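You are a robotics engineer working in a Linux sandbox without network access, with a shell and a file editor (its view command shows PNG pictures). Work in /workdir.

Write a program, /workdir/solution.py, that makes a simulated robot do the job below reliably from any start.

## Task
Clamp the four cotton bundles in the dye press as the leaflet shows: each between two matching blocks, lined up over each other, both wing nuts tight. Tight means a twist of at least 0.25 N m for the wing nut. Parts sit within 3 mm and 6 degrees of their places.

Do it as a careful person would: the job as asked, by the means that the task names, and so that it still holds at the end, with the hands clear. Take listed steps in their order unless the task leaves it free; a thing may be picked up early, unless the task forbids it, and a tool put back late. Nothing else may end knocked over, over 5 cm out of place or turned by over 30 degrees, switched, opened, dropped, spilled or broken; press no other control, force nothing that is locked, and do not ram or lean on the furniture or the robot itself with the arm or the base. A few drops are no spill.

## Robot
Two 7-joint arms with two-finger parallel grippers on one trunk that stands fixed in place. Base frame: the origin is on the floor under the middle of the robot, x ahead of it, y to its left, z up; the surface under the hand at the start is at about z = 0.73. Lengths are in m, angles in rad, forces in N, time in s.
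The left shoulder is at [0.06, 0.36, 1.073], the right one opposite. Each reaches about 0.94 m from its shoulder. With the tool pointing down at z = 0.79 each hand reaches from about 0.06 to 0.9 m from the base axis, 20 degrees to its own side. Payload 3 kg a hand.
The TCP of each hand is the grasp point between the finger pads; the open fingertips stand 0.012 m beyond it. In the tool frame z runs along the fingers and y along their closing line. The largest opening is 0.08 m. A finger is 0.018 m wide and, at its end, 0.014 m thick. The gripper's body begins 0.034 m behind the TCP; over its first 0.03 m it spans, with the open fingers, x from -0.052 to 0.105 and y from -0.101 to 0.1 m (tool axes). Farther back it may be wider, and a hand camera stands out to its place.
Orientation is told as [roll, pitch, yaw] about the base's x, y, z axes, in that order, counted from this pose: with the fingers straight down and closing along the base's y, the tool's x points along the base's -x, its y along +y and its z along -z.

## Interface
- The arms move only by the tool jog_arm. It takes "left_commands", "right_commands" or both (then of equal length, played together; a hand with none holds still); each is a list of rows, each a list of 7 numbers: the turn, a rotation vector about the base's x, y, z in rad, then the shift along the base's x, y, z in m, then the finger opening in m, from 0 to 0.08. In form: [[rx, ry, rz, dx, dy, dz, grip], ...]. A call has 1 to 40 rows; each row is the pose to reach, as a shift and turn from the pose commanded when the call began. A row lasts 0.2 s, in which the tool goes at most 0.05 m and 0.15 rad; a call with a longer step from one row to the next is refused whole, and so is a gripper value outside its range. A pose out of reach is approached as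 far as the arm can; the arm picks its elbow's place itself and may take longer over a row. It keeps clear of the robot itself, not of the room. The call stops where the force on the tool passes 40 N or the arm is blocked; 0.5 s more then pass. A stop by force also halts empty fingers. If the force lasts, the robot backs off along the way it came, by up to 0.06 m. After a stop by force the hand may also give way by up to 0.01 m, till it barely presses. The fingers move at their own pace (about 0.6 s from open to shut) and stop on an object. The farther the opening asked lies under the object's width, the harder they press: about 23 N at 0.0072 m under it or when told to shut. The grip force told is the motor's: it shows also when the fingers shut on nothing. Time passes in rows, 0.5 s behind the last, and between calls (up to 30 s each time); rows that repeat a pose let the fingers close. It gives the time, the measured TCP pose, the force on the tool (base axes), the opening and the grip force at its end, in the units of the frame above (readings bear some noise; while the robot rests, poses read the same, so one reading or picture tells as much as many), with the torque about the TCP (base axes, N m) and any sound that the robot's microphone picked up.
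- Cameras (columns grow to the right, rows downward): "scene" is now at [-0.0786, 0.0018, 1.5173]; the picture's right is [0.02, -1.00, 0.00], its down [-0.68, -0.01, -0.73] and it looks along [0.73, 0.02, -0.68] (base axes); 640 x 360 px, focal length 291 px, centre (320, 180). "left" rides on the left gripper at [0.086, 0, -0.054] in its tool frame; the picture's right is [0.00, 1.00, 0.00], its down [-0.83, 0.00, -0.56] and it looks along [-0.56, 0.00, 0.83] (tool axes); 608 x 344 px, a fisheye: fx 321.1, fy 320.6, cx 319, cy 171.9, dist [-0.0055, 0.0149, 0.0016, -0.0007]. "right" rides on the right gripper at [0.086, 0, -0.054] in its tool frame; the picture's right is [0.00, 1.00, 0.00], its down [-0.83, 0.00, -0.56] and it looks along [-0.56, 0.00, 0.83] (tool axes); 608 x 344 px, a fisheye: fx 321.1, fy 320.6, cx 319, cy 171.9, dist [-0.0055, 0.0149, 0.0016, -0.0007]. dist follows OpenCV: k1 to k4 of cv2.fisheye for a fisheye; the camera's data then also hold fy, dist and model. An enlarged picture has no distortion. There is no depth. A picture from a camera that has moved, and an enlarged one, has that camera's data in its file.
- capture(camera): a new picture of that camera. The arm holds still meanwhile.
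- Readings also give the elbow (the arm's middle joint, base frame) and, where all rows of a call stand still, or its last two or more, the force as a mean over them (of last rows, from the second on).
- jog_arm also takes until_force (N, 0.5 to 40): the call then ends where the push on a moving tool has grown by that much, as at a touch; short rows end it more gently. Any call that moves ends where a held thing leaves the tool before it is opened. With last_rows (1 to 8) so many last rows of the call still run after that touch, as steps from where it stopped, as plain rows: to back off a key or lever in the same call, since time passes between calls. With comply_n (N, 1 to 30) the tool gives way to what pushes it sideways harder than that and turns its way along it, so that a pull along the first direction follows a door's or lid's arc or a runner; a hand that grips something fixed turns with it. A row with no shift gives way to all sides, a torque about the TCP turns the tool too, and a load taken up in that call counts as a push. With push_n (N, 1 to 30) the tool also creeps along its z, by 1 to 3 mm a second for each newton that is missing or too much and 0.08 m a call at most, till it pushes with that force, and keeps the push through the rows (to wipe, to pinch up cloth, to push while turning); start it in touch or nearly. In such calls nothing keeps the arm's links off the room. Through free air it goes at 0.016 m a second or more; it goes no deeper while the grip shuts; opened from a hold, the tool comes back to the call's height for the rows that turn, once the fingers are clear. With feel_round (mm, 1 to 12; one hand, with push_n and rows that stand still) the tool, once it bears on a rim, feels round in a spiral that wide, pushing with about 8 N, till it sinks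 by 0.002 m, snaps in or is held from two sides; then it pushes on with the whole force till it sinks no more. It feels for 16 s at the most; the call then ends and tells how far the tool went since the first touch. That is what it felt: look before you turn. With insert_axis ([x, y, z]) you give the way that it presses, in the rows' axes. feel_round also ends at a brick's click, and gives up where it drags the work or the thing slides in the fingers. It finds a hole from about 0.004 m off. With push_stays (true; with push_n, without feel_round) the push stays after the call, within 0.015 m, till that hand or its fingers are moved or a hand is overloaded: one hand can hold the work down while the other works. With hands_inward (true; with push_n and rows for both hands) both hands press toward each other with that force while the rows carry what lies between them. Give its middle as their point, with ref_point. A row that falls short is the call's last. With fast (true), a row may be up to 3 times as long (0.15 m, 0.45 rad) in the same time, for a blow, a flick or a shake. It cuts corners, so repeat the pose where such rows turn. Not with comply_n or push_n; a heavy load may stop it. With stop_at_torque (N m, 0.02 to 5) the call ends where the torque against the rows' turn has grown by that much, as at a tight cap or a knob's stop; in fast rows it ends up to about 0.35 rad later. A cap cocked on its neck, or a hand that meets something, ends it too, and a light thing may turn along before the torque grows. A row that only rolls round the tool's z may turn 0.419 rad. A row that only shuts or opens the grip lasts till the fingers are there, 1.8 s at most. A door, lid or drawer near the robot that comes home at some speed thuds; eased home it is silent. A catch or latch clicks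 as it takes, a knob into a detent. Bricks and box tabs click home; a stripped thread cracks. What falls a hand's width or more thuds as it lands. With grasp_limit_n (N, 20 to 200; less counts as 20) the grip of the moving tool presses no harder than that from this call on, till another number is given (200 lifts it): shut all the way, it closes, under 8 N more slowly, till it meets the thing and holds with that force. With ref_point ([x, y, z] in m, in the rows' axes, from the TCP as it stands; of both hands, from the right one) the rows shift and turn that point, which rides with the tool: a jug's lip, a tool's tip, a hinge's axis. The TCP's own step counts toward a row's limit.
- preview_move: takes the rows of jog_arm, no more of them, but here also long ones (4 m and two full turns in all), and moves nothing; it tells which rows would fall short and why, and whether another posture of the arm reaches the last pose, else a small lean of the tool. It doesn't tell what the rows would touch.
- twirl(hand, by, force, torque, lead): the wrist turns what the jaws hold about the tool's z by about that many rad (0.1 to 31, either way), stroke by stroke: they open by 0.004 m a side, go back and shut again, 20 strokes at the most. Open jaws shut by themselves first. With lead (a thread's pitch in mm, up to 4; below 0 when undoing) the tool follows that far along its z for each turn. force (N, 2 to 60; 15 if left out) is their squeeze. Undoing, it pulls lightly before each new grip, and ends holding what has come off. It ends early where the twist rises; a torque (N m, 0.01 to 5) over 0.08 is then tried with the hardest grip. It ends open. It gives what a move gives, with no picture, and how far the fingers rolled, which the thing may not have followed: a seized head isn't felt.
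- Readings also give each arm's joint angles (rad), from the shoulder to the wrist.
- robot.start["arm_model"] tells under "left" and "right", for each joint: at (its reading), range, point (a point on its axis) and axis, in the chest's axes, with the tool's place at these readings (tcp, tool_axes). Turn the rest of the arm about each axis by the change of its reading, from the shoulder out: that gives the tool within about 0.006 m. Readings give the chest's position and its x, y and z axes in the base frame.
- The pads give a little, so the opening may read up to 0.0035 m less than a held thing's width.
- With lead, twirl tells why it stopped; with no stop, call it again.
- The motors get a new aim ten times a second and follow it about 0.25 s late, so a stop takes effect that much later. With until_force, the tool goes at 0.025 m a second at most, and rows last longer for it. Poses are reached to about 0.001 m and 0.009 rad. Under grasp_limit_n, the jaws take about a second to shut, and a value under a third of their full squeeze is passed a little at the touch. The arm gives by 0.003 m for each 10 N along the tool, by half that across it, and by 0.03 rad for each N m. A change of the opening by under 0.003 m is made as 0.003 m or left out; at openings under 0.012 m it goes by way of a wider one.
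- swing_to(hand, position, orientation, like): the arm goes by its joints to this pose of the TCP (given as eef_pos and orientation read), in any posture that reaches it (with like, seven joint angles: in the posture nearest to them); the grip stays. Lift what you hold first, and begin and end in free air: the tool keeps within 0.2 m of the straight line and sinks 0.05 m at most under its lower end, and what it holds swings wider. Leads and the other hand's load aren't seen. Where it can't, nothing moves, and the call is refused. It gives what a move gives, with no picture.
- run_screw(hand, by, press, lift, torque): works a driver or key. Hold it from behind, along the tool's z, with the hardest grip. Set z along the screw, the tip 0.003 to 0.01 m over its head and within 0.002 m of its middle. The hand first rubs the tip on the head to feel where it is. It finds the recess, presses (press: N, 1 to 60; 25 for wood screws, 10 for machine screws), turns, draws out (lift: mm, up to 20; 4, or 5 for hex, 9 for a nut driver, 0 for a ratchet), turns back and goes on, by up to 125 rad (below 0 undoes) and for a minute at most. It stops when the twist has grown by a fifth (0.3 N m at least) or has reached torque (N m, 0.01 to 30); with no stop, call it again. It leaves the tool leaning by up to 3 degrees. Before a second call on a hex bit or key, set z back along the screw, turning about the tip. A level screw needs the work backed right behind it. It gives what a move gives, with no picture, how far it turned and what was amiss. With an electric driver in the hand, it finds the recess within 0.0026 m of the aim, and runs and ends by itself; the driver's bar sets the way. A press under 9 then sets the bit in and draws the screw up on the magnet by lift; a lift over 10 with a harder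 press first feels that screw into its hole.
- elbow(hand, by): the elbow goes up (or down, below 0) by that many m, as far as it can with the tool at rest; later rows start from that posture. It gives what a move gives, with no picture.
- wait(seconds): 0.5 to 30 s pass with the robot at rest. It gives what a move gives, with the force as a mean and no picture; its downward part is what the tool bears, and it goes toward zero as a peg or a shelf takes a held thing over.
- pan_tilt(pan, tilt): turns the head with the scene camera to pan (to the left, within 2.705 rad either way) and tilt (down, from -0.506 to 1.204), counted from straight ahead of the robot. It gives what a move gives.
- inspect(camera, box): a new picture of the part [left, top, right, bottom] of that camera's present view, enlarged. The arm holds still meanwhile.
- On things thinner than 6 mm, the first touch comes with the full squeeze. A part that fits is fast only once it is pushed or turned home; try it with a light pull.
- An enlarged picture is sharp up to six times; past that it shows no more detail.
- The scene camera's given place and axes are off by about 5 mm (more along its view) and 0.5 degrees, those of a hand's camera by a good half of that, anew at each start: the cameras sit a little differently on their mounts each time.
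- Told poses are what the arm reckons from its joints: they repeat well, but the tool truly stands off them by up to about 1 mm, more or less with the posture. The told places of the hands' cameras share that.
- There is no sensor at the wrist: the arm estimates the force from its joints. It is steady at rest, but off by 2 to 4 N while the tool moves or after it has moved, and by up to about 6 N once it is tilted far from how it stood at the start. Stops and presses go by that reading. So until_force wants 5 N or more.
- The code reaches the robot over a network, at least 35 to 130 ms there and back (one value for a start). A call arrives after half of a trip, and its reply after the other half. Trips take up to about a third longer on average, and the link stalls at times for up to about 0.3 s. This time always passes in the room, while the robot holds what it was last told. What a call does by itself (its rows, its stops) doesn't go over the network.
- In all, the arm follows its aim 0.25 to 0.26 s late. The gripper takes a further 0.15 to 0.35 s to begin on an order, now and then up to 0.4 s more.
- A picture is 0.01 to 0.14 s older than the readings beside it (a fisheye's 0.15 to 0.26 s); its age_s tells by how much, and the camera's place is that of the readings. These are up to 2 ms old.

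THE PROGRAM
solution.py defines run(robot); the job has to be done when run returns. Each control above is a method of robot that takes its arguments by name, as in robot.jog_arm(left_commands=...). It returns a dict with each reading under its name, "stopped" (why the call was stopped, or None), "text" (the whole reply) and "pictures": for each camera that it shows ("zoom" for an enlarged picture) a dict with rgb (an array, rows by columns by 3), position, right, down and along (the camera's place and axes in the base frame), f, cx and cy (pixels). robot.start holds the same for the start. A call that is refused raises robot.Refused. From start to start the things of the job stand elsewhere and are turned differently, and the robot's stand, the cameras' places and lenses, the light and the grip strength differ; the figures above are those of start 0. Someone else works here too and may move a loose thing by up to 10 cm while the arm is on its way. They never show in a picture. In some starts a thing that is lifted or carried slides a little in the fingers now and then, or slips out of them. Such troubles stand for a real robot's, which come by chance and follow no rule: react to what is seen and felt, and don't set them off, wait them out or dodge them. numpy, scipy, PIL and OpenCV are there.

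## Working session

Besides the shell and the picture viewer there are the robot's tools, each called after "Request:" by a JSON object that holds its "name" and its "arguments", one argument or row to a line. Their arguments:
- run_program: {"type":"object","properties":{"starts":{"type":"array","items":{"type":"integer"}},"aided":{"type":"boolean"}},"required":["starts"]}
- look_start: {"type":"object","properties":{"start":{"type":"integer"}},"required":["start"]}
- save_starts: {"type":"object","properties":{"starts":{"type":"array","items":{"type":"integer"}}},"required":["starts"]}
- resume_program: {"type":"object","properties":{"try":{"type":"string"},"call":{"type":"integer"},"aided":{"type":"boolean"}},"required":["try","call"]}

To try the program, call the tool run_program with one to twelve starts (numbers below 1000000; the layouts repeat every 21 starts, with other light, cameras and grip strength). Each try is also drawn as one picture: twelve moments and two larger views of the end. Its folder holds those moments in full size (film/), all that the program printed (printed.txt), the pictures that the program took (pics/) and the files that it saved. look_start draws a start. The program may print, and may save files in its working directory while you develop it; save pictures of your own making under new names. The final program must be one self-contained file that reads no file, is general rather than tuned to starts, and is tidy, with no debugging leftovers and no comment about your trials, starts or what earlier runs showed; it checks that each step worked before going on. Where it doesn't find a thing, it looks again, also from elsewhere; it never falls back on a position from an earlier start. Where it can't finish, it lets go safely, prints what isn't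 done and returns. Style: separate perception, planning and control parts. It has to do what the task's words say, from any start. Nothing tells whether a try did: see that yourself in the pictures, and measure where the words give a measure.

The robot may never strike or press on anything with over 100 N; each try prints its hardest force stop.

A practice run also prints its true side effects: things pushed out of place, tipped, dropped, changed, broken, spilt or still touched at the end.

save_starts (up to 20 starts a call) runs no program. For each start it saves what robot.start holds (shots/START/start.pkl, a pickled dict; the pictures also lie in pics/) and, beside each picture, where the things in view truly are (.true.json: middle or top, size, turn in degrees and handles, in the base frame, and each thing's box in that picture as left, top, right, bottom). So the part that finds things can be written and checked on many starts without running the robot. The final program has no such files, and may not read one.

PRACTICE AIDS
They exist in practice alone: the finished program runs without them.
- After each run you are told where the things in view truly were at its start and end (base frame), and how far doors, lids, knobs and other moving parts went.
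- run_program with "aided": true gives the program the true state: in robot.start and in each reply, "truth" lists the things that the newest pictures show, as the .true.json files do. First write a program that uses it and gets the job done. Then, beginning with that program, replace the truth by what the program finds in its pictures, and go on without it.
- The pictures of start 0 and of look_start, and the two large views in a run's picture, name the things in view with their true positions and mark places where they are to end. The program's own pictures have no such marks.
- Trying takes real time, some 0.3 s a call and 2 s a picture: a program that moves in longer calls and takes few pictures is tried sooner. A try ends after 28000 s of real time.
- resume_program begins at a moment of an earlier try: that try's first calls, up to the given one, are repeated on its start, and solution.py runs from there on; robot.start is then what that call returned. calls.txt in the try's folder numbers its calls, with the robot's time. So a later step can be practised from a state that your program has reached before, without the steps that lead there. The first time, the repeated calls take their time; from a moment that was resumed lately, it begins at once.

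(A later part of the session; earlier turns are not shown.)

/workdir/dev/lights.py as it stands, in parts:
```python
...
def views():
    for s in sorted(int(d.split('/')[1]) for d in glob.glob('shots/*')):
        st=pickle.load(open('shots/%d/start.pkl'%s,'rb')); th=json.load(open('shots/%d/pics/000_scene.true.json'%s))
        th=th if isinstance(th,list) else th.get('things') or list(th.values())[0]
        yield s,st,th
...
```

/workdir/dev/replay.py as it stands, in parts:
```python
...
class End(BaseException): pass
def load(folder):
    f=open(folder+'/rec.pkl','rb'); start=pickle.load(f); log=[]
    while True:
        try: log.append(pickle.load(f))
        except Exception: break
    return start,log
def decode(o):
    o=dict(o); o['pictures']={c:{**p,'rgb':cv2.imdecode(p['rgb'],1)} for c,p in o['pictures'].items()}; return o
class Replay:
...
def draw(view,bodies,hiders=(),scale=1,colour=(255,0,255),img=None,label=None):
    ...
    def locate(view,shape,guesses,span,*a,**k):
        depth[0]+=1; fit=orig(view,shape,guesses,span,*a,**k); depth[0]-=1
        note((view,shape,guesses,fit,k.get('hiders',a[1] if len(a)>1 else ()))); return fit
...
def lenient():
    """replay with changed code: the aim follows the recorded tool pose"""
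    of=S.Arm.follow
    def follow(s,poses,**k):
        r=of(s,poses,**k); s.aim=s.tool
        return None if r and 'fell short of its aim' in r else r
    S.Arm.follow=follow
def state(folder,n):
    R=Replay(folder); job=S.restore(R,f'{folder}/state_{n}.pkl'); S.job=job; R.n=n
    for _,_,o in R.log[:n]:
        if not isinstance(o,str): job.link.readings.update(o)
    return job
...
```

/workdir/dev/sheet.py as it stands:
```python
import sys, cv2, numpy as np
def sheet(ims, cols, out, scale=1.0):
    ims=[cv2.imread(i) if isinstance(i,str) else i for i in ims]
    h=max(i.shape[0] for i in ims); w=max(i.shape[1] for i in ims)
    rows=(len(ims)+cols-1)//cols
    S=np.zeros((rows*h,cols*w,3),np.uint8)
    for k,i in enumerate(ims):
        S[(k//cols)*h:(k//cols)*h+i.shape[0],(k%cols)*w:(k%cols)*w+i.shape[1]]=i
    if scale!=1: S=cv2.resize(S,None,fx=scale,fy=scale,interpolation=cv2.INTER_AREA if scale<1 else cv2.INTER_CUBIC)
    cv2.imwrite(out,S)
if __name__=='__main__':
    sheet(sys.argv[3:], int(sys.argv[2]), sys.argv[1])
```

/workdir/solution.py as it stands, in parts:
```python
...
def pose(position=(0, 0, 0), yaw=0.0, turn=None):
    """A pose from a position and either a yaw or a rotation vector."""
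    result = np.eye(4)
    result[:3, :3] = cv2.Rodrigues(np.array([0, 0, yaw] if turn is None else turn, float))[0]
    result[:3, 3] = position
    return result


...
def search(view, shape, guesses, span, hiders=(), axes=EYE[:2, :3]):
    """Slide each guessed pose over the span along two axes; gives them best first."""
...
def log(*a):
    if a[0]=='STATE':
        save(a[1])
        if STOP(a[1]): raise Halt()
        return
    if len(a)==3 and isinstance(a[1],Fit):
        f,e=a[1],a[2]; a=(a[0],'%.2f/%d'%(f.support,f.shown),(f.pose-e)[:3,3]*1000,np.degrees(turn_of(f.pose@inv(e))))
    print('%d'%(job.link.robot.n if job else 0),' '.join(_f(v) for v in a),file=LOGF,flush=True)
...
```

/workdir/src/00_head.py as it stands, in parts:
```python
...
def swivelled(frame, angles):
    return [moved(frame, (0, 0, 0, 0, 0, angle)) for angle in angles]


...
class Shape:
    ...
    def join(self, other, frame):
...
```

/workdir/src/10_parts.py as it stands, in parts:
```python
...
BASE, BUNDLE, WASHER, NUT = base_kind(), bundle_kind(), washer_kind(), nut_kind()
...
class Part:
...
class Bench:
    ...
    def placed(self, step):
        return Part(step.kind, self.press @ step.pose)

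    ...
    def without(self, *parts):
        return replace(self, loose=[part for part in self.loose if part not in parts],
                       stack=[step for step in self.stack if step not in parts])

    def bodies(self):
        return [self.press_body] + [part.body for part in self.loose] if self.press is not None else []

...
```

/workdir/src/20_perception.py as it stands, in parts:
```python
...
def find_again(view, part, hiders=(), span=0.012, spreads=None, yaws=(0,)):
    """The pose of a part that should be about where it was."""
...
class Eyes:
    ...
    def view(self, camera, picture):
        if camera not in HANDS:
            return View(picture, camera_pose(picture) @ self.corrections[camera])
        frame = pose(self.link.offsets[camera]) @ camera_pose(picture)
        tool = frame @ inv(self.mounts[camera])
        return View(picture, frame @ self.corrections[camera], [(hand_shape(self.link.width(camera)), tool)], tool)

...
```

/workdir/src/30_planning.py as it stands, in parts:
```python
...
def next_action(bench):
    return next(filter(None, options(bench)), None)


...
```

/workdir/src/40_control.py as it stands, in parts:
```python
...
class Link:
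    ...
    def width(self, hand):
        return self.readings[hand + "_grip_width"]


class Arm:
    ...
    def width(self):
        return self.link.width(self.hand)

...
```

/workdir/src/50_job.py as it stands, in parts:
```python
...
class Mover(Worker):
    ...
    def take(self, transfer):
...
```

```bash
cd /workdir && cat runs/062_start42/log.txt | cut -c1-170 | grep -v ' wind ' | head -170; ls runs/062_start42/pics | head; ls runs/062_start42/pics | wc -l; ls runs/062_start42/film
```

```text
8 missing ['press base']
12 missing ['press base']
16 right press base 0.68/494 [790.9 60.8 739.0] [0.0 -0.0 177.0]
37 calibration [88.9 94.6 95.4 97.6 95.7 96.3 100.0 97.4]
39 scene clamp bar 0.99/357 [828.1 -287.3 739.0] [-0.0 -0.0 -91.4]
40 scene middle board 0.98/446 [842.4 313.5 739.0] [0.0 0.0 -91.3]
40 scene cotton bundle 0.93/130 [727.8 -324.7 739.0] [0.0 0.0 4.2]
41 scene cotton bundle 0.98/130 [632.5 -322.4 739.0] [0.0 0.0 -3.8]
41 scene cotton bundle 0.95/130 [730.1 -224.5 739.0] [-0.0 0.0 0.2]
41 scene cotton bundle 0.98/130 [634.9 -222.2 739.0] [0.0 0.0 82.5]
41 scene hexagon block 1.00/86 [744.9 421.1 739.0] [-0.0 0.0 53.8]
42 scene square block 1.00/90 [654.7 423.1 739.0] [-0.0 0.0 73.6]
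42 scene round block 0.98/62 [741.3 265.0 739.0] [-0.0 0.0 0.0]
42 scene square block 1.00/90 [743.1 343.0 739.0] [-0.0 0.0 43.5]
43 scene round block 0.97/62 [649.2 189.0 739.0] [-0.0 0.0 0.0]
43 scene hexagon block 1.00/86 [652.8 345.0 739.0] [-0.0 0.0 23.1]
43 scene triangle block 1.00/83 [651.0 267.0 739.0] [-0.0 0.0 28.8]
43 scene triangle block 0.96/83 [739.3 186.6 739.0] [-0.0 0.0 -1.9]
44 scene washer 0.98/90 [702.2 -24.8 739.0] [-0.0 0.0 0.0]
44 scene washer 0.99/90 [689.8 -82.6 739.0] [-0.0 0.0 0.0]
44 scene wing nut 0.90/161 [632.2 -97.1 739.0] [-0.0 -0.0 89.1]
44 scene wing nut 0.86/154 [634.1 -17.2 739.0] [-0.0 -0.0 89.2]
44 ACTION MOVE washer right g0 (0.702 -0.025 0.739 y59 t0)->(0.646 -0.156 0.739 y59 t0)
47 seen 1.00/88 [0.2 0.5 -0.0] [0.0 -0.0 0.0]
50 width -1.0
52 seen 1.00/62 [-0.2 0.3 0.0] [-0.0 -0.0 0.0]
52 seen 1.00/62 [-0.1 -0.2 0.1] [-0.1 0.0 0.0]
56 held 1.00/62 [0.1 0.1 -0.1] [-0.0 -0.1 0.0]
62 seen 0.99/88 [0.1 0.4 -0.0] [0.0 -0.0 0.0]
62 ACTION MOVE washer right g0 (0.690 -0.083 0.739 y0 t0)->(0.681 -0.399 0.739 y0 t0)
65 seen 0.99/88 [0.5 0.7 0.0] [-0.0 -0.0 0.0]
68 width -1.3
70 seen 0.98/62 [1.0 0.1 0.0] [0.0 -0.0 0.0]
70 seen 0.98/62 [-0.8 -0.0 0.5] [0.0 0.0 0.0]
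74 held 0.98/62 [0.1 -0.0 -0.1] [-0.1 -0.0 -0.0]
80 seen 1.00/88 [0.4 -0.5 -0.0] [-0.0 -0.0 0.0]
80 ACTION MOVE wing nut left g0 (0.632 -0.097 0.739 y89 t0)->(0.592 -0.098 0.739 y29 t0)
85 seen 0.91/154 [0.4 0.4 0.0] [-0.0 -0.0 -0.2]
88 width -1.9
90 seen 0.91/112 [-0.1 -0.1 0.0] [-0.0 0.0 -0.1]
90 seen 0.95/112 [0.1 0.1 -0.1] [0.1 -0.7 -0.1]
94 held 0.96/112 [0.0 0.2 -0.1] [0.8 1.0 0.3]
100 seen 0.91/154 [0.1 -0.8 0.0] [0.0 0.0 0.4]
100 ACTION MOVE wing nut right g0 (0.634 -0.017 0.739 y89 t0)->(0.609 -0.404 0.739 y90 t0)
105 seen 0.91/153 [0.1 0.5 -0.0] [-0.0 0.0 -0.5]
108 width -1.9
110 seen 0.95/112 [0.2 0.2 0.0] [0.0 -0.0 0.6]
110 seen 0.93/111 [-0.2 -0.5 0.4] [-0.1 -0.2 -0.1]
114 held 0.97/111 [-0.1 -0.5 0.3] [-0.2 0.1 -0.7]
120 seen 0.90/154 [-0.0 -0.1 0.0] [0.0 0.0 0.7]
120 ACTION MOVE washer right g0 (0.646 -0.156 0.739 y59 t0)->(0.605 -0.147 0.739 y59 t0)
123 seen 1.00/88 [0.0 -0.3 -0.0] [-0.0 0.0 0.0]
126 width -1.0
128 seen 1.00/62 [-0.1 0.3 0.0] [-0.0 -0.0 0.0]
128 seen 1.00/62 [-0.1 -0.3 0.2] [-0.2 0.0 -0.0]
132 held 1.00/62 [0.1 0.2 -0.1] [0.2 -0.0 0.0]
138 seen 1.00/88 [-0.1 -0.3 0.0] [0.0 -0.0 0.0]
138 ACTION WALK (0.720 -0.015 0.739 y-89 t0) 1:0.029,3.98,0.000 -1:0.000,-1.57,0.000
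141 width -0.4
142 lifted [0.9 -0.5 -12.9] [0.2 -0.0 -4.2]
143 swung [-0.5 1.5 -12.5] [0.3 0.2 -0.0]
149 whole press 0.96/537 [-3.9 -1.5 0.0] [-0.0 -0.0 2.9]
150 press 0.96/538 [-0.0 0.0 0.0] [-0.0 -0.0 0.0]
156 width -0.6
157 lifted [0.1 -2.4 -13.1] [0.2 -0.0 -4.8]
158 swung [4.5 7.4 2.3] [2.9 3.1 3.3]
159 TROUBLE the arm fell short of its aim 
167 whole press 0.19/537 [-10.8 18.3 -0.0] [-0.0 0.0 7.4]
167 whole press 0.20/534 [-83.6 33.1 -0.0] [-0.0 0.0 27.8]
167 whole press 0.83/534 [-68.6 34.5 -0.0] [-0.0 0.0 39.8]
168 press 0.96/534 [0.0 -0.1 -0.0] [-0.0 -0.0 0.0]
171 ACTION MOUNT 0 triangle block left g3 (0.651 0.267 0.739 y-91 t0)->(0.734 0.026 0.760 y-89 t0)
174 seen 1.00/83 [-1.2 -0.9 -0.0] [-0.0 -0.0 -0.5]
177 width -0.8
179 seen 1.00/57 [-0.9 0.6 -0.0] [-0.0 0.0 1.2]
179 seen 0.98/58 [0.2 1.5 -1.2] [1.2 -1.2 -1.6]
183 held 0.97/59 [0.1 0.2 -0.1] [-0.4 0.4 -0.3]
183 press 0.98/201 [-0.7 0.2 0.2] [-0.0 0.0 -0.0]
186 held 1.00/57 [0.1 -0.5 0.4] [-1.0 0.7 0.2]
186 press 1.00/68 [0.3 0.3 -0.7] [-0.0 0.0 -0.0]
188 lowered 1.4 [-0.2 0.1 3.3]
192 top 1.00/54 [1.3 -0.0 0.0] [0.3 -0.2 -1.2]
192 ACTION MOUNT 1 hexagon block left g1 (0.653 0.345 0.739 y-96 t0)->(0.734 -0.057 0.760 y-89 t0)
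196 seen 1.00/86 [-0.8 -0.4 0.0] [0.0 0.0 0.7]
199 width -0.7
201 seen 1.00/64 [0.9 -0.2 0.0] [0.0 0.0 0.4]
201 seen 1.00/64 [-0.1 0.8 0.6] [1.2 0.0 -0.2]
205 held 0.98/63 [0.1 -0.4 -0.1] [0.1 -0.4 -0.1]
205 press 0.99/155 [1.1 -0.2 -0.1] [-0.0 0.0 0.0]
205 top 0.94/69 [0.9 0.2 0.1] [-0.1 -0.3 -1.6]
208 held 0.98/64 [-0.1 0.0 0.1] [0.3 -0.2 -0.3]
208 press 1.00/59 [-0.1 0.7 0.3] [-0.0 0.0 -0.0]
210 lowered 0.2 [1.6 0.0 0.4]
214 top 1.00/56 [-0.2 0.2 0.1] [-0.1 -0.1 -0.6]
214 ACTION MOUNT 2 cotton bundle right g0 (0.730 -0.225 0.739 y90 t0)->(0.735 0.026 0.774 y90 t0)
219 seen 1.00/130 [-0.6 0.5 -0.0] [-0.0 0.0 0.6]
222 width -0.6
224 seen 1.00/106 [-0.2 0.7 -0.0] [-0.0 -0.0 0.0]
224 seen 1.00/106 [-0.0 -0.0 -0.0] [-0.4 -0.0 -0.0]
228 held 0.90/107 [-0.1 -0.5 0.1] [0.1 0.5 0.2]
228 press 1.00/105 [-0.9 0.2 -0.0] [-0.0 0.0 -0.0]
228 top 1.00/72 [-0.3 0.2 0.0] [0.0 0.2 -0.6]
230 lowered 0.5 [-2.1 -1.7 0.0]
234 top 1.00/130 [-0.0 -0.7 0.0] [-0.3 0.0 0.2]
234 ACTION MOUNT 3 cotton bundle right g0 (0.635 -0.222 0.739 y-97 t0)->(0.735 -0.057 0.774 y-89 t0)
238 seen 1.00/130 [0.2 -0.5 -0.0] [0.0 -0.0 0.3]
241 width -0.6
243 seen 1.00/106 [0.4 -0.7 0.0] [-0.0 -0.0 -0.1]
243 seen 1.00/106 [0.1 0.5 0.5] [0.1 -0.3 0.1]
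247 held 1.00/106 [0.1 0.1 0.1] [-0.2 -0.1 0.2]
247 press 1.00/107 [0.7 -0.1 0.1] [-0.0 0.0 0.0]
247 top 0.99/84 [0.0 -0.2 0.1] [-0.1 -0.2 0.0]
249 lowered 0.0 [-1.4 -1.3 0.4]
253 top 1.00/130 [0.2 0.9 0.0] [0.4 -0.1 -0.2]
253 ACTION MOUNT 4 triangle block left g1 (0.739 0.187 0.739 y118 t0)->(0.735 0.026 0.793 y-89 t0)
258 seen 1.00/83 [-0.7 -0.0 0.0] [-0.0 0.0 -0.0]
261 width -0.8
263 seen 1.00/57 [0.2 -0.1 0.0] [-0.0 0.0 0.5]
263 seen 1.00/57 [0.2 -0.4 -0.3] [-0.9 0.3 -0.6]
267 held 0.98/57 [-0.0 -0.1 0.2] [-0.3 0.2 -0.0]
267 press 0.97/110 [-0.8 0.1 -0.5] [-0.0 0.0 -0.0]
267 top 1.00/105 [0.0 -0.7 0.0] [-0.3 0.3 0.1]
269 lowered 0.6 [1.8 0.2 1.8]
273 top 1.00/60 [0.2 -0.8 0.1] [0.5 -0.4 -0.3]
273 ACTION MOUNT 5 hexagon block left g0 (0.745 0.421 0.739 y-66 t0)->(0.735 -0.057 0.793 y-89 t0)
276 seen 1.00/86 [-1.5 -0.3 0.0] [-0.0 0.0 0.1]
279 width -0.7
281 seen 1.00/64 [-0.2 0.6 -0.0] [0.0 0.0 -0.3]
281 seen 1.00/65 [-0.4 0.9 0.7] [1.3 0.4 0.1]
285 held 0.98/64 [0.0 -0.2 -0.1] [-0.1 0.2 -0.1]
285 press 1.00/107 [0.9 -0.0 0.3] [-0.0 0.0 0.0]
285 top 1.00/101 [0.2 0.4 0.1] [0.1 -0.1 0.1]
287 lowered 0.3 [0.5 -0.1 2.5]
291 top 0.98/62 [0.1 -0.6 0.2] [-0.4 -0.1 0.4]
291 ACTION MOUNT 6 middle board left g0 (0.842 0.314 0.739 y-91 t0)->(0.735 -0.016 0.807 y-89 t0)
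294 press 0.99/212 [0.0 -0.4 0.2] [-0.0 -0.0 -0.0]
297 seen 1.00/255 [-1.2 -0.2 0.0] [-0.0 0.0 0.0]
300 width -0.2
302 seen 0.97/194 [0.5 0.4 0.0] [-0.0 0.0 0.0]
302 seen 1.00/193 [-0.0 -0.1 0.1] [-0.3 -0.1 -0.0]
306 held 0.96/193 [0.0 -0.0 -0.0] [0.0 0.1 -0.0]
307 press 0.98/381 [-1.0 -0.0 -0.0] [-0.0 -0.0 0.0]
307 seen 1.00/310 [1.0 -0.5 0.0] [-0.0 0.0 0.1]
307 top 1.00/55 [0.4 -1.2 0.0] [0.0 0.3 -0.1]
307 top 1.00/50 [0.6 -0.5 0.0] [-0.0 -0.2 -0.2]
311 held 0.93/193 [0.0 -0.0 -0.0] [0.0 0.1 -0.0]
312 lowered 0.1 [1.5 -1.4 1.2]
316 top 1.00/240 [0.4 0.3 -0.1] [-0.2 -0.0 -0.2]
316 ACTION MOUNT 7 round block left g1 (0.649 0.189 0.739 y75 t0)->(0.735 0.026 0.814 y75 t0)
319 seen 0.97/62 [-0.8 -0.9 -0.0] [-0.0 0.0 -0.0]
322 width -1.1
324 seen 1.00/40 [0.4 -0.1 -0.0] [-0.0 0.0 -0.0]
324 seen 1.00/40 [0.2 0.6 -0.3] [-1.2 0.2 0.0]
328 held 0.98/41 [0.1 0.4 -0.2] [0.3 0.4 -0.0]
328 press 0.94/82 [-1.0 -0.2 -0.1] [-0.0 -0.0 -0.0]
328 top 0.97/176 [0.6 0.6 -0.0] [-0.2 0.7 -0.2]
331 held 1.00/41 [0.1 0.1 -0.1] [0.1 0.3 -0.0]
331 press 0.95/74 [1.0 0.9 -0.7] [-0.0 0.0 -0.1]
333 lowered 1.6 [0.8 0.1 4.4]
337 top 0.97/169 [0.9 0.2 -0.1] [-0.3 0.6 -0.1]
337 ACTION MOUNT 8 square block left g1 (0.655 0.423 0.739 y-106 t0)->(0.734 -0.058 0.814 y-89 t0)
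341 seen 1.00/90 [-1.4 -0.6 -0.0] [0.0 -0.0 -0.2]
344 width -0.7
346 seen 1.00/62 [0.6 -0.8 -0.0] [0.0 -0.0 -0.3]
346 seen 1.00/64 [0.1 0.3 0.2] [0.5 -0.2 -0.0]
350 held 1.00/65 [0.1 0.2 0.1] [-0.0 -0.1 0.2]
350 press 0.99/102 [1.1 -0.1 -0.2] [-0.0 0.0 0.0]
353 held 1.00/64 [0.0 0.0 -0.0] [-0.4 -0.2 0.2]
353 press 0.97/86 [0.5 0.4 0.7] [-0.0 0.0 0.0]
355 lowered -0.1 [1.8 -0.7 2.6]
000_left.json
000_left.png
000_right.json
000_right.png
000_scene.json
000_scene.png
006_scene.json
006_scene.png
007_zoom.json
007_zoom.png
318
00_0s.png
01_33s.png
02_78s.png
03_132s.png
04_194s.png
05_276s.png
06_401s.png
07_557s.png
08_730s.png
09_903s.png
10_1060s.png
11_1214s.png
```

```bash
cd /workdir && ls dev; cat dev/t_watch.py; sed -n 170,330p runs/062_start42/log.txt | cut -c1-150 | grep -E 'ACTION|top|lowered|TROUBLE'
```

```text
base0.py
calls.py
core0.py
curve.py
drop_sim.py
ed.py
fk.py
lights.py
measure.py
measure2.py
plan_sim.py
queue.txt
rec.py
replay.py
resid.py
sheet.py
side.py
src_before_wind
t_fric.py
t_full.py
t_obs.py
t_push.py
t_right.py
t_stack.py
t_survey.py
t_thread.py
t_watch.py
t_x.py
tq.py
trace.py
ty.py
v_survey.py
x5.pkl
MOST_SETBACKS=2
_last={}
_og=Rec.__getattr__
def _ga(s,name):
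    f=_og(s,name)
    def g(**kw):
        r=f(**kw); th=r.get('truth') or []
        base=[t for t in th if t['name']=='press base']
        if base:
            P=inv(pose(base[0]['centre'],np.radians(base[0]['yaw'])))
            for t in th[1:]:
                c=apply(P,np.array(t['centre']))*1000
                if abs(c[0])>125 or abs(c[1])>45 or t['name'][:3] in ('thi','cla','mid'): continue
                k=t['name'][:3]+('+' if c[0]>10 else '-')+('hi' if c[2]>{'squ':20,'rou':20,'cot':0}.get(t['name'][:3],-35) else 'lo')
                if np.abs(c-_last.setdefault(k,c))[:2].max()>1.6: log('TRUE',k,c,t['yaw'],t['tilt'],'t=%d'%r.get('time_s',0)); _last[k]=c
        return r
    return g
Rec.__getattr__=_ga
355 lowered -0.1 [1.8 -0.7 2.6]
359 top 0.89/147 [1.2 0.2 0.3] [-0.1 0.0 -0.2]
359 top 1.00/65 [1.4 -0.2 0.2] [-0.4 -0.2 -0.0]
359 ACTION MOUNT 9 cotton bundle right g0 (0.728 -0.325 0.739 y94 t0)->(0.735 0.026 0.828 y90 t0)
375 lowered 0.5 [-2.3 -1.5 0.4]
379 top 1.00/130 [-0.6 -0.7 0.1] [-0.3 0.1 0.3]
379 ACTION MOUNT 10 cotton bundle right g0 (0.632 -0.322 0.739 y-93 t0)->(0.735 -0.058 0.828 y-89 t0)
394 lowered -0.0 [-2.1 0.4 1.3]
398 top 1.00/130 [-0.1 0.3 0.0] [0.4 -0.1 0.2]
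398 ACTION MOUNT 11 round block left g0 (0.741 0.265 0.739 y29 t0)->(0.735 0.026 0.848 y30 t0)
412 top 0.96/250 [1.1 -0.3 -0.1] [-0.1 0.2 -0.0]
412 top 0.93/103 [0.4 -1.5 -0.1] [0.1 0.2 0.2]
412 top 0.99/130 [1.0 0.3 -0.1] [0.0 0.2 -0.1]
414 lowered 0.7 [1.4 -1.2 4.2]
418 top 0.95/248 [1.2 -0.1 -0.0] [-0.1 0.2 -0.0]
418 top 0.96/130 [1.1 0.5 -0.1] [0.0 0.2 0.0]
418 ACTION MOUNT 12 square block left g0 (0.743 0.343 0.739 y-46 t0)->(0.735 -0.057 0.847 y-89 t0)
430 top 1.00/92 [0.2 -0.7 0.1] [0.2 -0.1 0.1]
432 lowered -0.0 [1.7 0.3 2.6]
436 top 1.00/71 [0.4 -0.4 0.1] [0.0 -0.2 0.2]
436 ACTION MOUNT 13 clamp bar right g1 (0.828 -0.287 0.739 y-91 t0)->(0.735 -0.015 0.861 y-89 t0)
454 top 0.88/261 [1.5 -0.5 0.0] [-0.2 0.5 -0.2]
454 top 1.00/52 [1.1 -0.5 0.0] [0.3 0.2 0.5]
459 lowered 0.3 [-0.8 -1.1 -0.4]
463 top 1.00/149 [0.3 0.6 -0.2] [-0.3 -0.0 0.0]
463 ACTION MOUNT 14 washer left g0 (0.605 -0.147 0.739 y0 t0)->(0.733 0.092 0.875 y0 t0)
475 stop stopped in row 5 (left hand): the held thing left the tool; the commanded pose is now the measured one heard: thud
475 TROUBLE stopped in row 5 (left hand): the held thing left the tool; the commanded pose is now the measured one 
482 top 0.98/309 [0.4 0.0 -0.0] [0.1 0.0 0.2]
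486 ACTION MOUNT 14 washer left g0 (0.605 -0.148 0.739 y45 t0)->(0.734 0.092 0.875 y45 t0)
498 top 0.99/183 [0.6 0.5 -0.1] [-0.3 0.6 -0.0]
503 lowered -0.1 [1.2 -0.4 2.9]
507 top 0.99/192 [0.7 -0.7 -0.1] [-0.4 0.7 -0.2]
507 ACTION MOUNT 15 washer right g0 (0.681 -0.400 0.739 y75 t0)->(0.735 -0.123 0.875 y75 t0)
526 lowered -0.1 [-1.6 -1.3 -0.4]
530 top 1.00/127 [0.4 -0.3 -0.0] [0.1 0.3 0.1]
530 ACTION MOUNT 16 wing nut left g0 (0.592 -0.099 0.739 y30 t0)->(0.734 0.093 0.883 y30 t0)
544 top 0.97/254 [1.0 -0.7 -0.1] [-0.1 0.4 -0.1]
550 stop stopped in row 10 (left hand): the force on the tool changed by as much as was asked; the commanded pose now lies on the row's line, as far a
558 ACTION MOUNT 17 wing nut right g0 (0.609 -0.405 0.739 y90 t0)->(0.735 -0.123 0.883 y90 t0)
573 top 0.94/158 [0.8 -0.2 -0.0] [0.1 -1.2 -0.1]
579 stop stopped in row 11 (right hand): the force on the tool changed by as much as was asked; the commanded pose now lies on the row's line, as far 
675 stop stopped in row 10 (left hand): the torque grew by the amount asked; the commanded pose is now the measured one
688 stop stopped in row 6 (right hand): the torque grew by the amount asked; the commanded pose is now the measured one
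```

```bash
cd /workdir && python3 -c "
import json
d=json.load(open('shots/0/pics/000_scene.true.json')) if __import__('os').path.exists('shots/0/pics/000_scene.true.json') else None
print(str(d)[:1800])
"; ls shots/0 shots/0/pics
```

```text
{'time_s': 0.0, 'things': [{'name': 'press base', 'centre': [0.794, 0.054, 0.817], 'size': [0.26, 0.09, 0.157], 'yaw': 177.0, 'tilt': 0, 'foot_top_z': [0.739, 0.896], 'box': [296, 124, 324, 196]}, {'name': 'middle board', 'centre': [0.841, 0.314, 0.745], 'size': [0.26, 0.056, 0.012], 'yaw': -91.0, 'tilt': 0, 'foot_top_z': [0.739, 0.751], 'box': [218, 159, 281, 170]}, {'name': 'clamp bar', 'centre': [0.829, -0.286, 0.746], 'size': [0.26, 0.056, 0.014], 'yaw': -91.0, 'tilt': 0, 'foot_top_z': [0.739, 0.753], 'box': [363, 160, 430, 173]}, {'name': 'triangle block', 'centre': [0.654, 0.267, 0.746], 'size': [0.046, 0.04, 0.014], 'yaw': -91.0, 'tilt': 0, 'foot_top_z': [0.739, 0.753], 'box': [244, 191, 257, 202]}, {'name': 'triangle block', 'centre': [0.742, 0.185, 0.746], 'size': [0.046, 0.04, 0.014], 'yaw': -121.0, 'tilt': 0, 'foot_top_z': [0.739, 0.753], 'box': [270, 176, 281, 186]}, {'name': 'cotton bundle', 'centre': [0.635, -0.222, 0.748], 'size': [0.056, 0.056, 0.019], 'yaw': -97.0, 'tilt': 0, 'foot_top_z': [0.739, 0.758], 'box': [378, 193, 395, 209]}, {'name': 'hexagon block', 'centre': [0.744, 0.421, 0.746], 'size': [0.048, 0.042, 0.014], 'yaw': -66.0, 'tilt': 0, 'foot_top_z': [0.739, 0.753], 'box': [210, 176, 223, 185]}, {'name': 'hexagon block', 'centre': [0.652, 0.345, 0.746], 'size': [0.048, 0.042, 0.014], 'yaw': -96.0, 'tilt': 0, 'foot_top_z': [0.739, 0.753], 'box': [224, 191, 237, 202]}, {'name': 'cotton bundle', 'centre': [0.633, -0.321, 0.748], 'size': [0.056, 0.056, 0.019], 'yaw': -93.0, 'tilt': 0, 'foot_top_z': [0.739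, 0.758], 'box': [406, 194, 425, 209]}, {'name': 'round block', 'centre': [0.74, 0.265, 0.746], 'size': [0.042, 0.042, 0.014], 'yaw': -41.0, 'tilt': 0, 'foot_top_z': [0.739, 0.753], 'box': [251, 175, 262, 185]}, {'name': 'round block', 'centre': 
shots/0:
pics
start.pkl

shots/0/pics:
000_left.json
000_left.png
000_left.true.json
000_right.json
000_right.png
000_right.true.json
000_scene.json
000_scene.png
000_scene.true.json
```

```bash
cd /workdir && cat dev/replay.py; ls -la runs/062_*/rec.pkl; cat dev/ed.py
```

```text
"""offline replay of a recorded run: R=Replay('runs/009_start4'); S.main(R)"""
import sys, pickle, cv2, numpy as np
sys.path.insert(0,'/workdir'); sys.path.insert(0,'/workdir/dev')
import solution as S
from sheet import sheet
class End(BaseException): pass
def load(folder):
    f=open(folder+'/rec.pkl','rb'); start=pickle.load(f); log=[]
    while True:
        try: log.append(pickle.load(f))
        except Exception: break
    return start,log
def decode(o):
    o=dict(o); o['pictures']={c:{**p,'rgb':cv2.imdecode(p['rgb'],1)} for c,p in o['pictures'].items()}; return o
class Replay:
    class Refused(Exception): pass
    def __init__(s,folder,stop=None,strict=False):
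        s.start,s.log=load(folder); s.n=0; s.stop=stop; s.strict=strict; s.truth=s.start.get('truth')
    def __getattr__(s,name):
        def f(**kw):
            if s.n>=len(s.log) or s.n==s.stop: raise End('end of log')
            n,k,o=s.log[s.n]
            if n!=name or k.get('camera')!=kw.get('camera'): raise End(f'diverged at {s.n+1}: {name} vs {n}')
            if 'box' in k and np.abs(np.array(k['box'])-kw['box']).max()>12: print('box differs at',s.n+1,k['box'],kw['box'])
            s.n+=1
            if isinstance(o,str): raise s.Refused(o)
            if o.get('truth'): s.truth=o['truth']
            return decode(o)
        return f
def draw(view,bodies,hiders=(),scale=1,colour=(255,0,255),img=None,label=None):
    if img is None:
        img=np.ascontiguousarray(np.clip(view.rgb,0,255).astype(np.uint8)[:,:,::-1])
        if scale!=1: img=cv2.resize(img,None,fx=scale,fy=scale,interpolation=cv2.INTER_CUBIC)
    for shape,T in bodies:
        _,px,_=view.outline(shape,T,hiders)
        for u in px: cv2.circle(img,tuple(np.round(((u+.5)*scale-.5)*16).astype(int).tolist()),12,colour,-1,cv2.LINE_AA,4)
    if label: cv2.putText(img,label,(4,16),0,0.55,(0,255,255),1,cv2.LINE_AA)
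    return img
CALLS=[]
def spy():
    """record every locate() call: (view, shape, guesses, fit, hiders)"""
    orig,oref,depth=S.locate,S.refine,[0]
    def note(e):
        CALLS.append(e)
        if getattr(S,'job',None): MARKS.setdefault(S.job.link.robot.n,[]).append(e)
    def locate(view,shape,guesses,span,*a,**k):
        depth[0]+=1; fit=orig(view,shape,guesses,span,*a,**k); depth[0]-=1
        note((view,shape,guesses,fit,k.get('hiders',a[1] if len(a)>1 else ()))); return fit
    def refine(view,shape,start,reach,*a,**k):
        fit=oref(view,shape,start,reach,*a,**k)
        if not depth[0]: note((view,shape,[start],fit,k.get('hiders',a[1] if len(a)>1 else ())))
        return fit
    S.locate=locate; S.refine=refine
def lenient():
    """replay with changed code: the aim follows the recorded tool pose"""
    of=S.Arm.follow
    def follow(s,poses,**k):
        r=of(s,poses,**k); s.aim=s.tool
        return None if r and 'fell short of its aim' in r else r
    S.Arm.follow=follow
def state(folder,n):
    R=Replay(folder); job=S.restore(R,f'{folder}/state_{n}.pkl'); S.job=job; R.n=n
    for _,_,o in R.log[:n]:
        if not isinstance(o,str): job.link.readings.update(o)
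    return job
np.set_printoptions(precision=4,suppress=True,linewidth=200)
MARKS={}
def rerun(folder,stop=None,quiet=False):
    """replay a run with the present code; MARKS[n] lists the locate calls made after call n"""
    lenient(); spy(); S.save=lambda j:None; R=Replay(folder,stop)
    if quiet: S.log=lambda *a:None
    try: S.main(R)
    except BaseException as e: print('END',repr(e),R.n)
    return R
def show(ns,cols=3,scale=0.7):
    ims=[]
    for n in ns:
        im=None
        for (v,sh,g,f,h),c in zip(MARKS[n],((255,0,255),(0,255,255),(255,255,0),(0,0,255))): im=draw(v,[(sh,f.pose)],h,img=im,colour=c,label=str(n))
        ims.append(im)
    sheet(ims,cols,'/tmp/s.png',scale)
-rw-r--r-- 1 agent agent 77718490 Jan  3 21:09 runs/062_start42/rec.pkl
-rw-r--r-- 1 agent agent 71437609 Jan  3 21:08 runs/062_start45/rec.pkl
-rw-r--r-- 1 agent agent 84584426 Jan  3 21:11 runs/062_start48/rec.pkl
-rw-r--r-- 1 agent agent 68007518 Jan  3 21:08 runs/062_start49/rec.pkl
-rw-r--r-- 1 agent agent 76787444 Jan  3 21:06 runs/062_start64/rec.pkl
-rw-r--r-- 1 agent agent 81086234 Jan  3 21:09 runs/062_start65/rec.pkl
-rw-r--r-- 1 agent agent 93916404 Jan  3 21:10 runs/062_start67/rec.pkl
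-rw-r--r-- 1 agent agent 74057948 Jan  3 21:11 runs/062_start72/rec.pkl
def sub(s,a,b):
    assert a in s,a
    return s.replace(a,b)
class F:
    def __init__(s,n):
        import glob
        s.p=glob.glob('/workdir/src/%s*'%n)[0] if '/' not in n else n
    def __enter__(s): s.s=open(s.p).read(); return s
    def __call__(s,a,b):
        assert s.s.count(a)==1,(s.s.count(a),a); s.s=s.s.replace(a,b)
    def span(s,a,b,new):
        i=s.s.index(a); j=s.s.index(b,i) if b else len(s.s); s.s=s.s[:i]+new+s.s[j:]
    def __exit__(s,e,*a):
        if e is None: open(s.p,'w').write(s.s)
```

```bash
cd /workdir && cat > dev/bias.py <<'EOF'
"""from the logs: close-up minus high view at the take, and the first 'top' after the mount, in tool axes"""
import re,glob,sys,numpy as np
sys.path.insert(0,'/workdir')
import solution as S
from collections import defaultdict
K={k.name:k for k in S.KINDS}
D=defaultdict(list)
for p in sorted(glob.glob(sys.argv[1]+'/log.txt')):
    L=open(p).read().split('\n')
    idx=[i for i,l in enumerate(L) if ' ACTION ' in l]+[len(L)]
    for a,b in zip(idx,idx[1:]):
        m=re.search(r'MOUNT (\d+) (.*) (left|right) g(\d+) \(.* y(-?\d+) t\d+\)->\(.* y(-?\d+) t',L[a])
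        if not m or any('TROUBLE' in l for l in L[a:b]): continue
        k=K[m[2]]; g=k.grips[int(m[4])]
        V=lambda l:np.array([float(x) for x in re.findall(r'\[([^\]]*)\]',l)[0].split()])
        seen=[V(l) for l in L[a:b] if ' seen ' in l]
        low=[i for i in range(a,b) if 'lowered' in L[i]]
        if not low: continue
        tops=[V(l) for l in L[low[-1]:b] if ' top ' in l]
        R0=(S.pose(yaw=np.radians(int(m[5])))@g.tool)[:3,:3]; R1=(S.pose(yaw=np.radians(int(m[6])))@g.tool)[:3,:3]
        if tops: D[(k.name,m[3])].append(np.r_[(seen[1]@R0)[:2],(tops[-1]@R1)[:2],tops[-1][:2]])
np.set_printoptions(precision=2,suppress=True)
for k,v in sorted(D.items()): v=np.array(v); print(k,len(v),v.mean(0),v.std(0))
EOF
python3 dev/bias.py 'runs/062_*'
```

```text
('clamp bar', 'right') 8 [-0.59  0.03 -0.21 -0.27  0.26  0.11] [1.43 0.38 0.42 0.35 0.34 0.46]
('cotton bundle', 'left') 2 [ 0.02  0.35  0.5  -0.25  0.25 -0.5 ] [0.02 0.05 0.4  0.25 0.25 0.4 ]
('cotton bundle', 'right') 30 [-0.42 -0.08  0.37 -0.03  0.17 -0.13] [0.24 0.37 0.41 0.46 0.43 0.53]
('hexagon block', 'left') 16 [-0.16  0.18  0.18  0.21  0.2   0.18] [0.37 0.31 0.58 0.38 0.38 0.59]
('middle board', 'left') 8 [-0.02  0.3  -0.11  0.34  0.35 -0.1 ] [0.24 0.16 0.38 0.41 0.42 0.37]
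('round block', 'left') 16 [-0.28  0.18 -0.36 -0.26  0.49  0.11] [0.51 0.35 0.55 0.54 0.54 0.48]
('square block', 'left') 16 [-0.23  0.12 -0.16  0.58  0.59 -0.16] [0.24 0.32 0.37 0.54 0.54 0.36]
('triangle block', 'left') 16 [-0.32  0.53  0.31 -0.41  0.41 -0.31] [0.21 0.38 0.37 0.35 0.35 0.37]
('washer', 'left') 8 [-0.14  0.27 -0.51 -0.25  0.3  -0.46] [0.3  0.21 0.35 0.85 0.54 0.75]
('washer', 'right') 8 [-0.02 -0.22 -0.5   0.01  0.51  0.07] [0.28 0.41 0.49 0.79 0.47 0.79]
```

```bash
cd /workdir && cat > dev/final_fit.py <<'EOF'
"""offsets of bundles in the last scene zoom and in the one before the bar goes on"""
import sys,glob,re
sys.path.insert(0,'dev')
from replay import *
S.log=lambda *a:None
for folder in sorted(glob.glob(sys.argv[1])):
    ns=sorted(int(re.findall(r'state_(\d+)',p)[0]) for p in glob.glob(folder+'/state_*.pkl'))
    job=state(folder,ns[-1]); R=job.link.robot; b=job.bench
    sc=[i for i,(n,k,o) in enumerate(R.log) if n=='inspect' and k['camera']=='scene']
    out=[]
    v=job.eyes.view('scene',decode(R.log[sc[-1]][2])['pictures']['zoom'])
    P=S.locate(v,S.BASE.shape,S.swivelled(b.press,np.arange(-3,4)*0.03),0.01,(0.003,0.003,0.0003,0,0,0.05),[b.placed(s).body for s in b.stack]).pose
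    b.press=P; bodies=[]
    for s in S.STEPS:
        if s.kind in (S.BUNDLE,S.BOARD,S.BAR):
            part=b.placed(s)
            f=S.locate(v,s.kind.shape,[part.pose],0.003,(0.003,0.003,0.0003,0,0,0.03),[b.without(s).press_body])
            m=(np.linalg.inv(part.pose)@f.pose)
            out.append('%s(%+.1f %+.1f %.2f)'%(s.kind.name[:3],m[0,3]*1000,m[1,3]*1000,f.support)); bodies.append((s.kind.shape,f.pose))
    print(folder[5:],' '.join(out),flush=True)
    cv2.imwrite('/tmp/ff_%s.png'%folder[-2:],draw(v,bodies,scale=2))
EOF
python3 dev/final_fit.py 'runs/062_*'
```

```text
062_start42 cot(+1.0 +1.5 0.98) cot(-0.8 +1.5 0.98) mid(+0.6 +1.7 0.86) cot(+2.5 +1.1 1.00) cot(+0.2 +1.8 0.98) cla(+0.9 +1.7 1.00)
062_start45 cot(+1.5 +1.3 1.00) cot(-0.3 +1.4 0.98) mid(-0.0 +2.0 0.93) cot(+0.5 +2.8 1.00) cot(-1.4 +2.7 0.97) cla(-0.7 +2.5 0.85)
062_start48 cot(+1.3 +2.8 0.93) cot(-0.8 +2.3 1.00) mid(-0.6 +1.7 0.86) cot(+0.6 +2.6 0.95) cot(-1.2 +2.2 1.00) cla(+0.8 +1.5 1.00)
062_start49 cot(+1.4 +1.8 1.00) cot(-0.6 +1.7 1.00) mid(-0.1 +1.1 0.92) cot(+0.3 +2.7 0.98) cot(-0.2 +2.0 0.88) cla(+0.7 +2.5 0.82)
062_start64 cot(+1.3 +1.5 0.88) cot(-0.9 +1.0 1.00) mid(+0.7 +2.2 0.90) cot(+1.8 +2.8 0.88) cot(-0.0 +2.7 1.00) cla(-0.6 +2.2 0.96)
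062_start65 cot(+1.7 +1.9 0.88) cot(-1.2 +1.8 1.00) mid(-0.1 +2.1 0.92) cot(+1.3 +3.1 0.97) cot(-0.8 +2.7 1.00) cla(-0.9 +2.7 1.00)
062_start67 cot(+0.3 +0.7 0.98) cot(-0.2 +0.3 0.95) mid(+0.1 +0.9 1.00) cot(+1.7 +0.9 1.00) cot(-0.3 +1.3 0.92) cla(-0.2 +0.1 0.99)
062_start72 cot(+1.8 +1.9 0.97) cot(-0.5 +1.9 0.98) mid(+0.1 +1.5 0.86) cot(+1.7 +2.4 1.00) cot(+0.3 +2.6 0.95) cla(-0.5 +1.6 1.00)
```

```bash
cd /workdir && cat > dev/grab_views.py <<'EOF'
"""collect high view / close-up pairs at the takes of recorded runs"""
import sys,glob,re,pickle
sys.path.insert(0,'dev')
from replay import *
lenient(); S.log=lambda *a:None; S.save=lambda j:None
OUT=[]
of=S.find_again
for folder in sorted(glob.glob(sys.argv[1])):
    L=open(folder+'/log.txt').read()
    for n,name in re.findall(r'(\d+) ACTION MOUNT \d+ (cotton bundle|\w+ block)',L):
        try: job=state(folder,int(n))
        except FileNotFoundError: continue
        got=[]
        def fa(view,part,hiders=(),*a,**k):
            r=of(view,part,hiders,*a,**k); got.append((view,r))
            if len(got)==2: raise End()
            return r
        S.find_again=fa
        try: job.take(S.next_action(job.bench))
        except BaseException as e:
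            if len(got)<2: print(folder,n,repr(e)); continue
        for v,_ in got: v._edge_maps={}; v._blurred={}; v.rgb=v.rgb.astype(np.float16)
        OUT.append((folder,name,got))
pickle.dump(OUT,open('/tmp/views.pkl','wb')); print(len(OUT))
EOF
sed -i 's/^def load(folder):/import functools\n@functools.lru_cache(1)\ndef load(folder):/' dev/replay.py
time python3 dev/grab_views.py 'runs/062_*'
```

```text
runs/062_start42 171 End('diverged at 173: swing_to vs wait')
runs/062_start42 192 End('diverged at 194: swing_to vs jog_arm')
runs/062_start42 234 End('diverged at 236: swing_to vs jog_arm')
runs/062_start42 273 End('diverged at 275: swing_to vs wait')
runs/062_start42 316 End('diverged at 318: swing_to vs wait')
runs/062_start42 337 End('diverged at 339: swing_to vs jog_arm')
runs/062_start42 379 End('diverged at 381: swing_to vs jog_arm')
runs/062_start42 418 End('diverged at 420: swing_to vs wait')
runs/062_start45 178 End('diverged at 180: swing_to vs wait')
runs/062_start45 199 End('diverged at 201: swing_to vs jog_arm')
runs/062_start45 241 End('diverged at 243: swing_to vs jog_arm')
runs/062_start45 275 End('diverged at 277: swing_to vs wait')
runs/062_start45 293 End('diverged at 295: swing_to vs wait')
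runs/062_start45 336 End('diverged at 338: swing_to vs wait')
runs/062_start45 357 End('diverged at 359: swing_to vs jog_arm')
runs/062_start45 399 End('diverged at 401: swing_to vs jog_arm')
runs/062_start45 438 End('diverged at 440: swing_to vs wait')
runs/062_start48 209 End('diverged at 211: swing_to vs wait')
runs/062_start48 230 End('diverged at 232: swing_to vs jog_arm')
runs/062_start48 272 End('diverged at 274: swing_to vs jog_arm')
runs/062_start48 311 End('diverged at 313: swing_to vs wait')
runs/062_start48 434 End('diverged at 436: swing_to vs wait')
runs/062_start48 455 End('diverged at 457: swing_to vs wait')
runs/062_start48 496 End('diverged at 498: swing_to vs jog_arm')
runs/062_start48 535 End('diverged at 537: swing_to vs wait')
runs/062_start49 143 End('diverged at 145: swing_to vs wait')
runs/062_start49 164 End('diverged at 166: swing_to vs jog_arm')
runs/062_start49 206 End('diverged at 208: swing_to vs jog_arm')
runs/062_start49 245 End('diverged at 247: swing_to vs wait')
runs/062_start49 288 End('diverged at 290: swing_to vs wait')
runs/062_start49 309 End('diverged at 311: swing_to vs wait')
runs/062_start49 350 End('diverged at 352: swing_to vs jog_arm')
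runs/062_start49 389 End('diverged at 391: swing_to vs wait')
runs/062_start64 98 End('diverged at 100: swing_to vs jog_arm')
runs/062_start64 120 End('diverged at 122: swing_to vs jog_arm')
runs/062_start64 142 End('diverged at 144: swing_to vs wait')
runs/062_start64 180 Trouble("the triangle block isn't where it was expected")
runs/062_start64 195 End('diverged at 197: swing_to vs wait')
runs/062_start64 213 End('diverged at 215: swing_to vs wait')
runs/062_start64 256 End('diverged at 258: swing_to vs wait')
runs/062_start64 277 End('diverged at 279: swing_to vs jog_arm')
runs/062_start64 380 End('diverged at 382: swing_to vs wait')
runs/062_start65 142 End('diverged at 144: swing_to vs wait')
runs/062_start65 163 End('diverged at 165: swing_to vs jog_arm')
runs/062_start65 205 End('diverged at 207: swing_to vs jog_arm')
runs/062_start65 244 End('diverged at 246: swing_to vs wait')
runs/062_start65 336 End('diverged at 338: swing_to vs wait')
runs/062_start65 357 End('diverged at 359: swing_to vs wait')
runs/062_start65 398 End('diverged at 400: swing_to vs jog_arm')
runs/062_start65 437 End('diverged at 439: swing_to vs wait')
runs/062_start67 162 End('diverged at 164: swing_to vs wait')
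runs/062_start67 183 End('diverged at 185: swing_to vs jog_arm')
runs/062_start67 225 End('diverged at 227: swing_to vs jog_arm')
runs/062_start67 265 End('diverged at 267: swing_to vs wait')
runs/062_start67 374 End('diverged at 376: swing_to vs wait')
runs/062_start67 395 End('diverged at 397: swing_to vs wait')
runs/062_start67 436 End('diverged at 438: swing_to vs jog_arm')
runs/062_start67 475 End('diverged at 477: swing_to vs jog_arm')
runs/062_start72 128 End('diverged at 130: swing_to vs wait')
runs/062_start72 168 End('diverged at 170: swing_to vs wait')
runs/062_start72 209 End('diverged at 211: swing_to vs jog_arm')
runs/062_start72 266 End('diverged at 268: swing_to vs wait')
runs/062_start72 309 End('diverged at 311: swing_to vs wait')
runs/062_start72 330 End('diverged at 332: swing_to vs wait')
runs/062_start72 371 End('diverged at 373: swing_to vs jog_arm')
runs/062_start72 410 End('diverged at 412: swing_to vs wait')
31
real	0m31.600s
user	0m30.867s
sys	0m0.628s
```

```bash
cd /workdir && cat > dev/grab_views.py <<'EOF'
"""collect high view / close-up pairs at the takes of recorded runs"""
import sys,glob,re,pickle
sys.path.insert(0,'dev')
from replay import *
S.log=lambda *a:None
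OUT=[]; K={k.name:k for k in S.KINDS}
for folder in sorted(glob.glob(sys.argv[1])):
    L=open(folder+'/log.txt').read()
    for m in re.finditer(r'(\d+) ACTION MOUNT \d+ (cotton bundle|\w+ block) (\w+) g\d+ \((\S+) (\S+) (\S+) y(\S+) .*\n(\d+) seen.*\n.*width.*\n(\d+) seen',L):
        job=state(folder,int(m[1])); R=job.link.robot; got=[]
        part=S.Part(K[m[2]],S.pose([float(m[i]) for i in (4,5,6)],np.radians(float(m[7]))))
        try:
            for n in (int(m[8]),int(m[9])):
                for _,_,o in R.log[:n]:
                    if not isinstance(o,str): job.link.readings.update(o)
                v=job.eyes.view(m[3],decode(R.log[n-1][2])['pictures']['zoom'])
                part.pose=S.find_again(v,part); got.append((v,part.pose))
        except S.Trouble as e: print(folder,m[1],e); continue
        for v,_ in got: v._edge_maps={}; v._blurred={}; v.rgb=v.rgb.astype(np.float16)
        OUT.append((folder,m[2],got))
pickle.dump(OUT,open('/tmp/views.pkl','wb')); print(len(OUT))
EOF
time python3 dev/grab_views.py 'runs/062_*'
cat > /tmp/b.py <<'EOF'
import sys,pickle
sys.path.insert(0,'/workdir/dev')
from replay import *
S.log=lambda *a:None
O=[o for o in pickle.load(open('/tmp/views.pkl','rb')) if o[1]=='cotton bundle']
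ims=[]
for f,n,got in O[::11]:
    for v,T in got:
        v.rgb=v.rgb.astype(np.float32); v._blurred={1:v.rgb}
        ims.append(draw(v,[(S.BUNDLE.shape,T)]))
sheet(ims[:4],2,'/tmp/s.png',1.0)
EOF
python3 /tmp/b.py
```

```text
96
real	0m8.041s
user	0m6.981s
sys	0m1.189s
```

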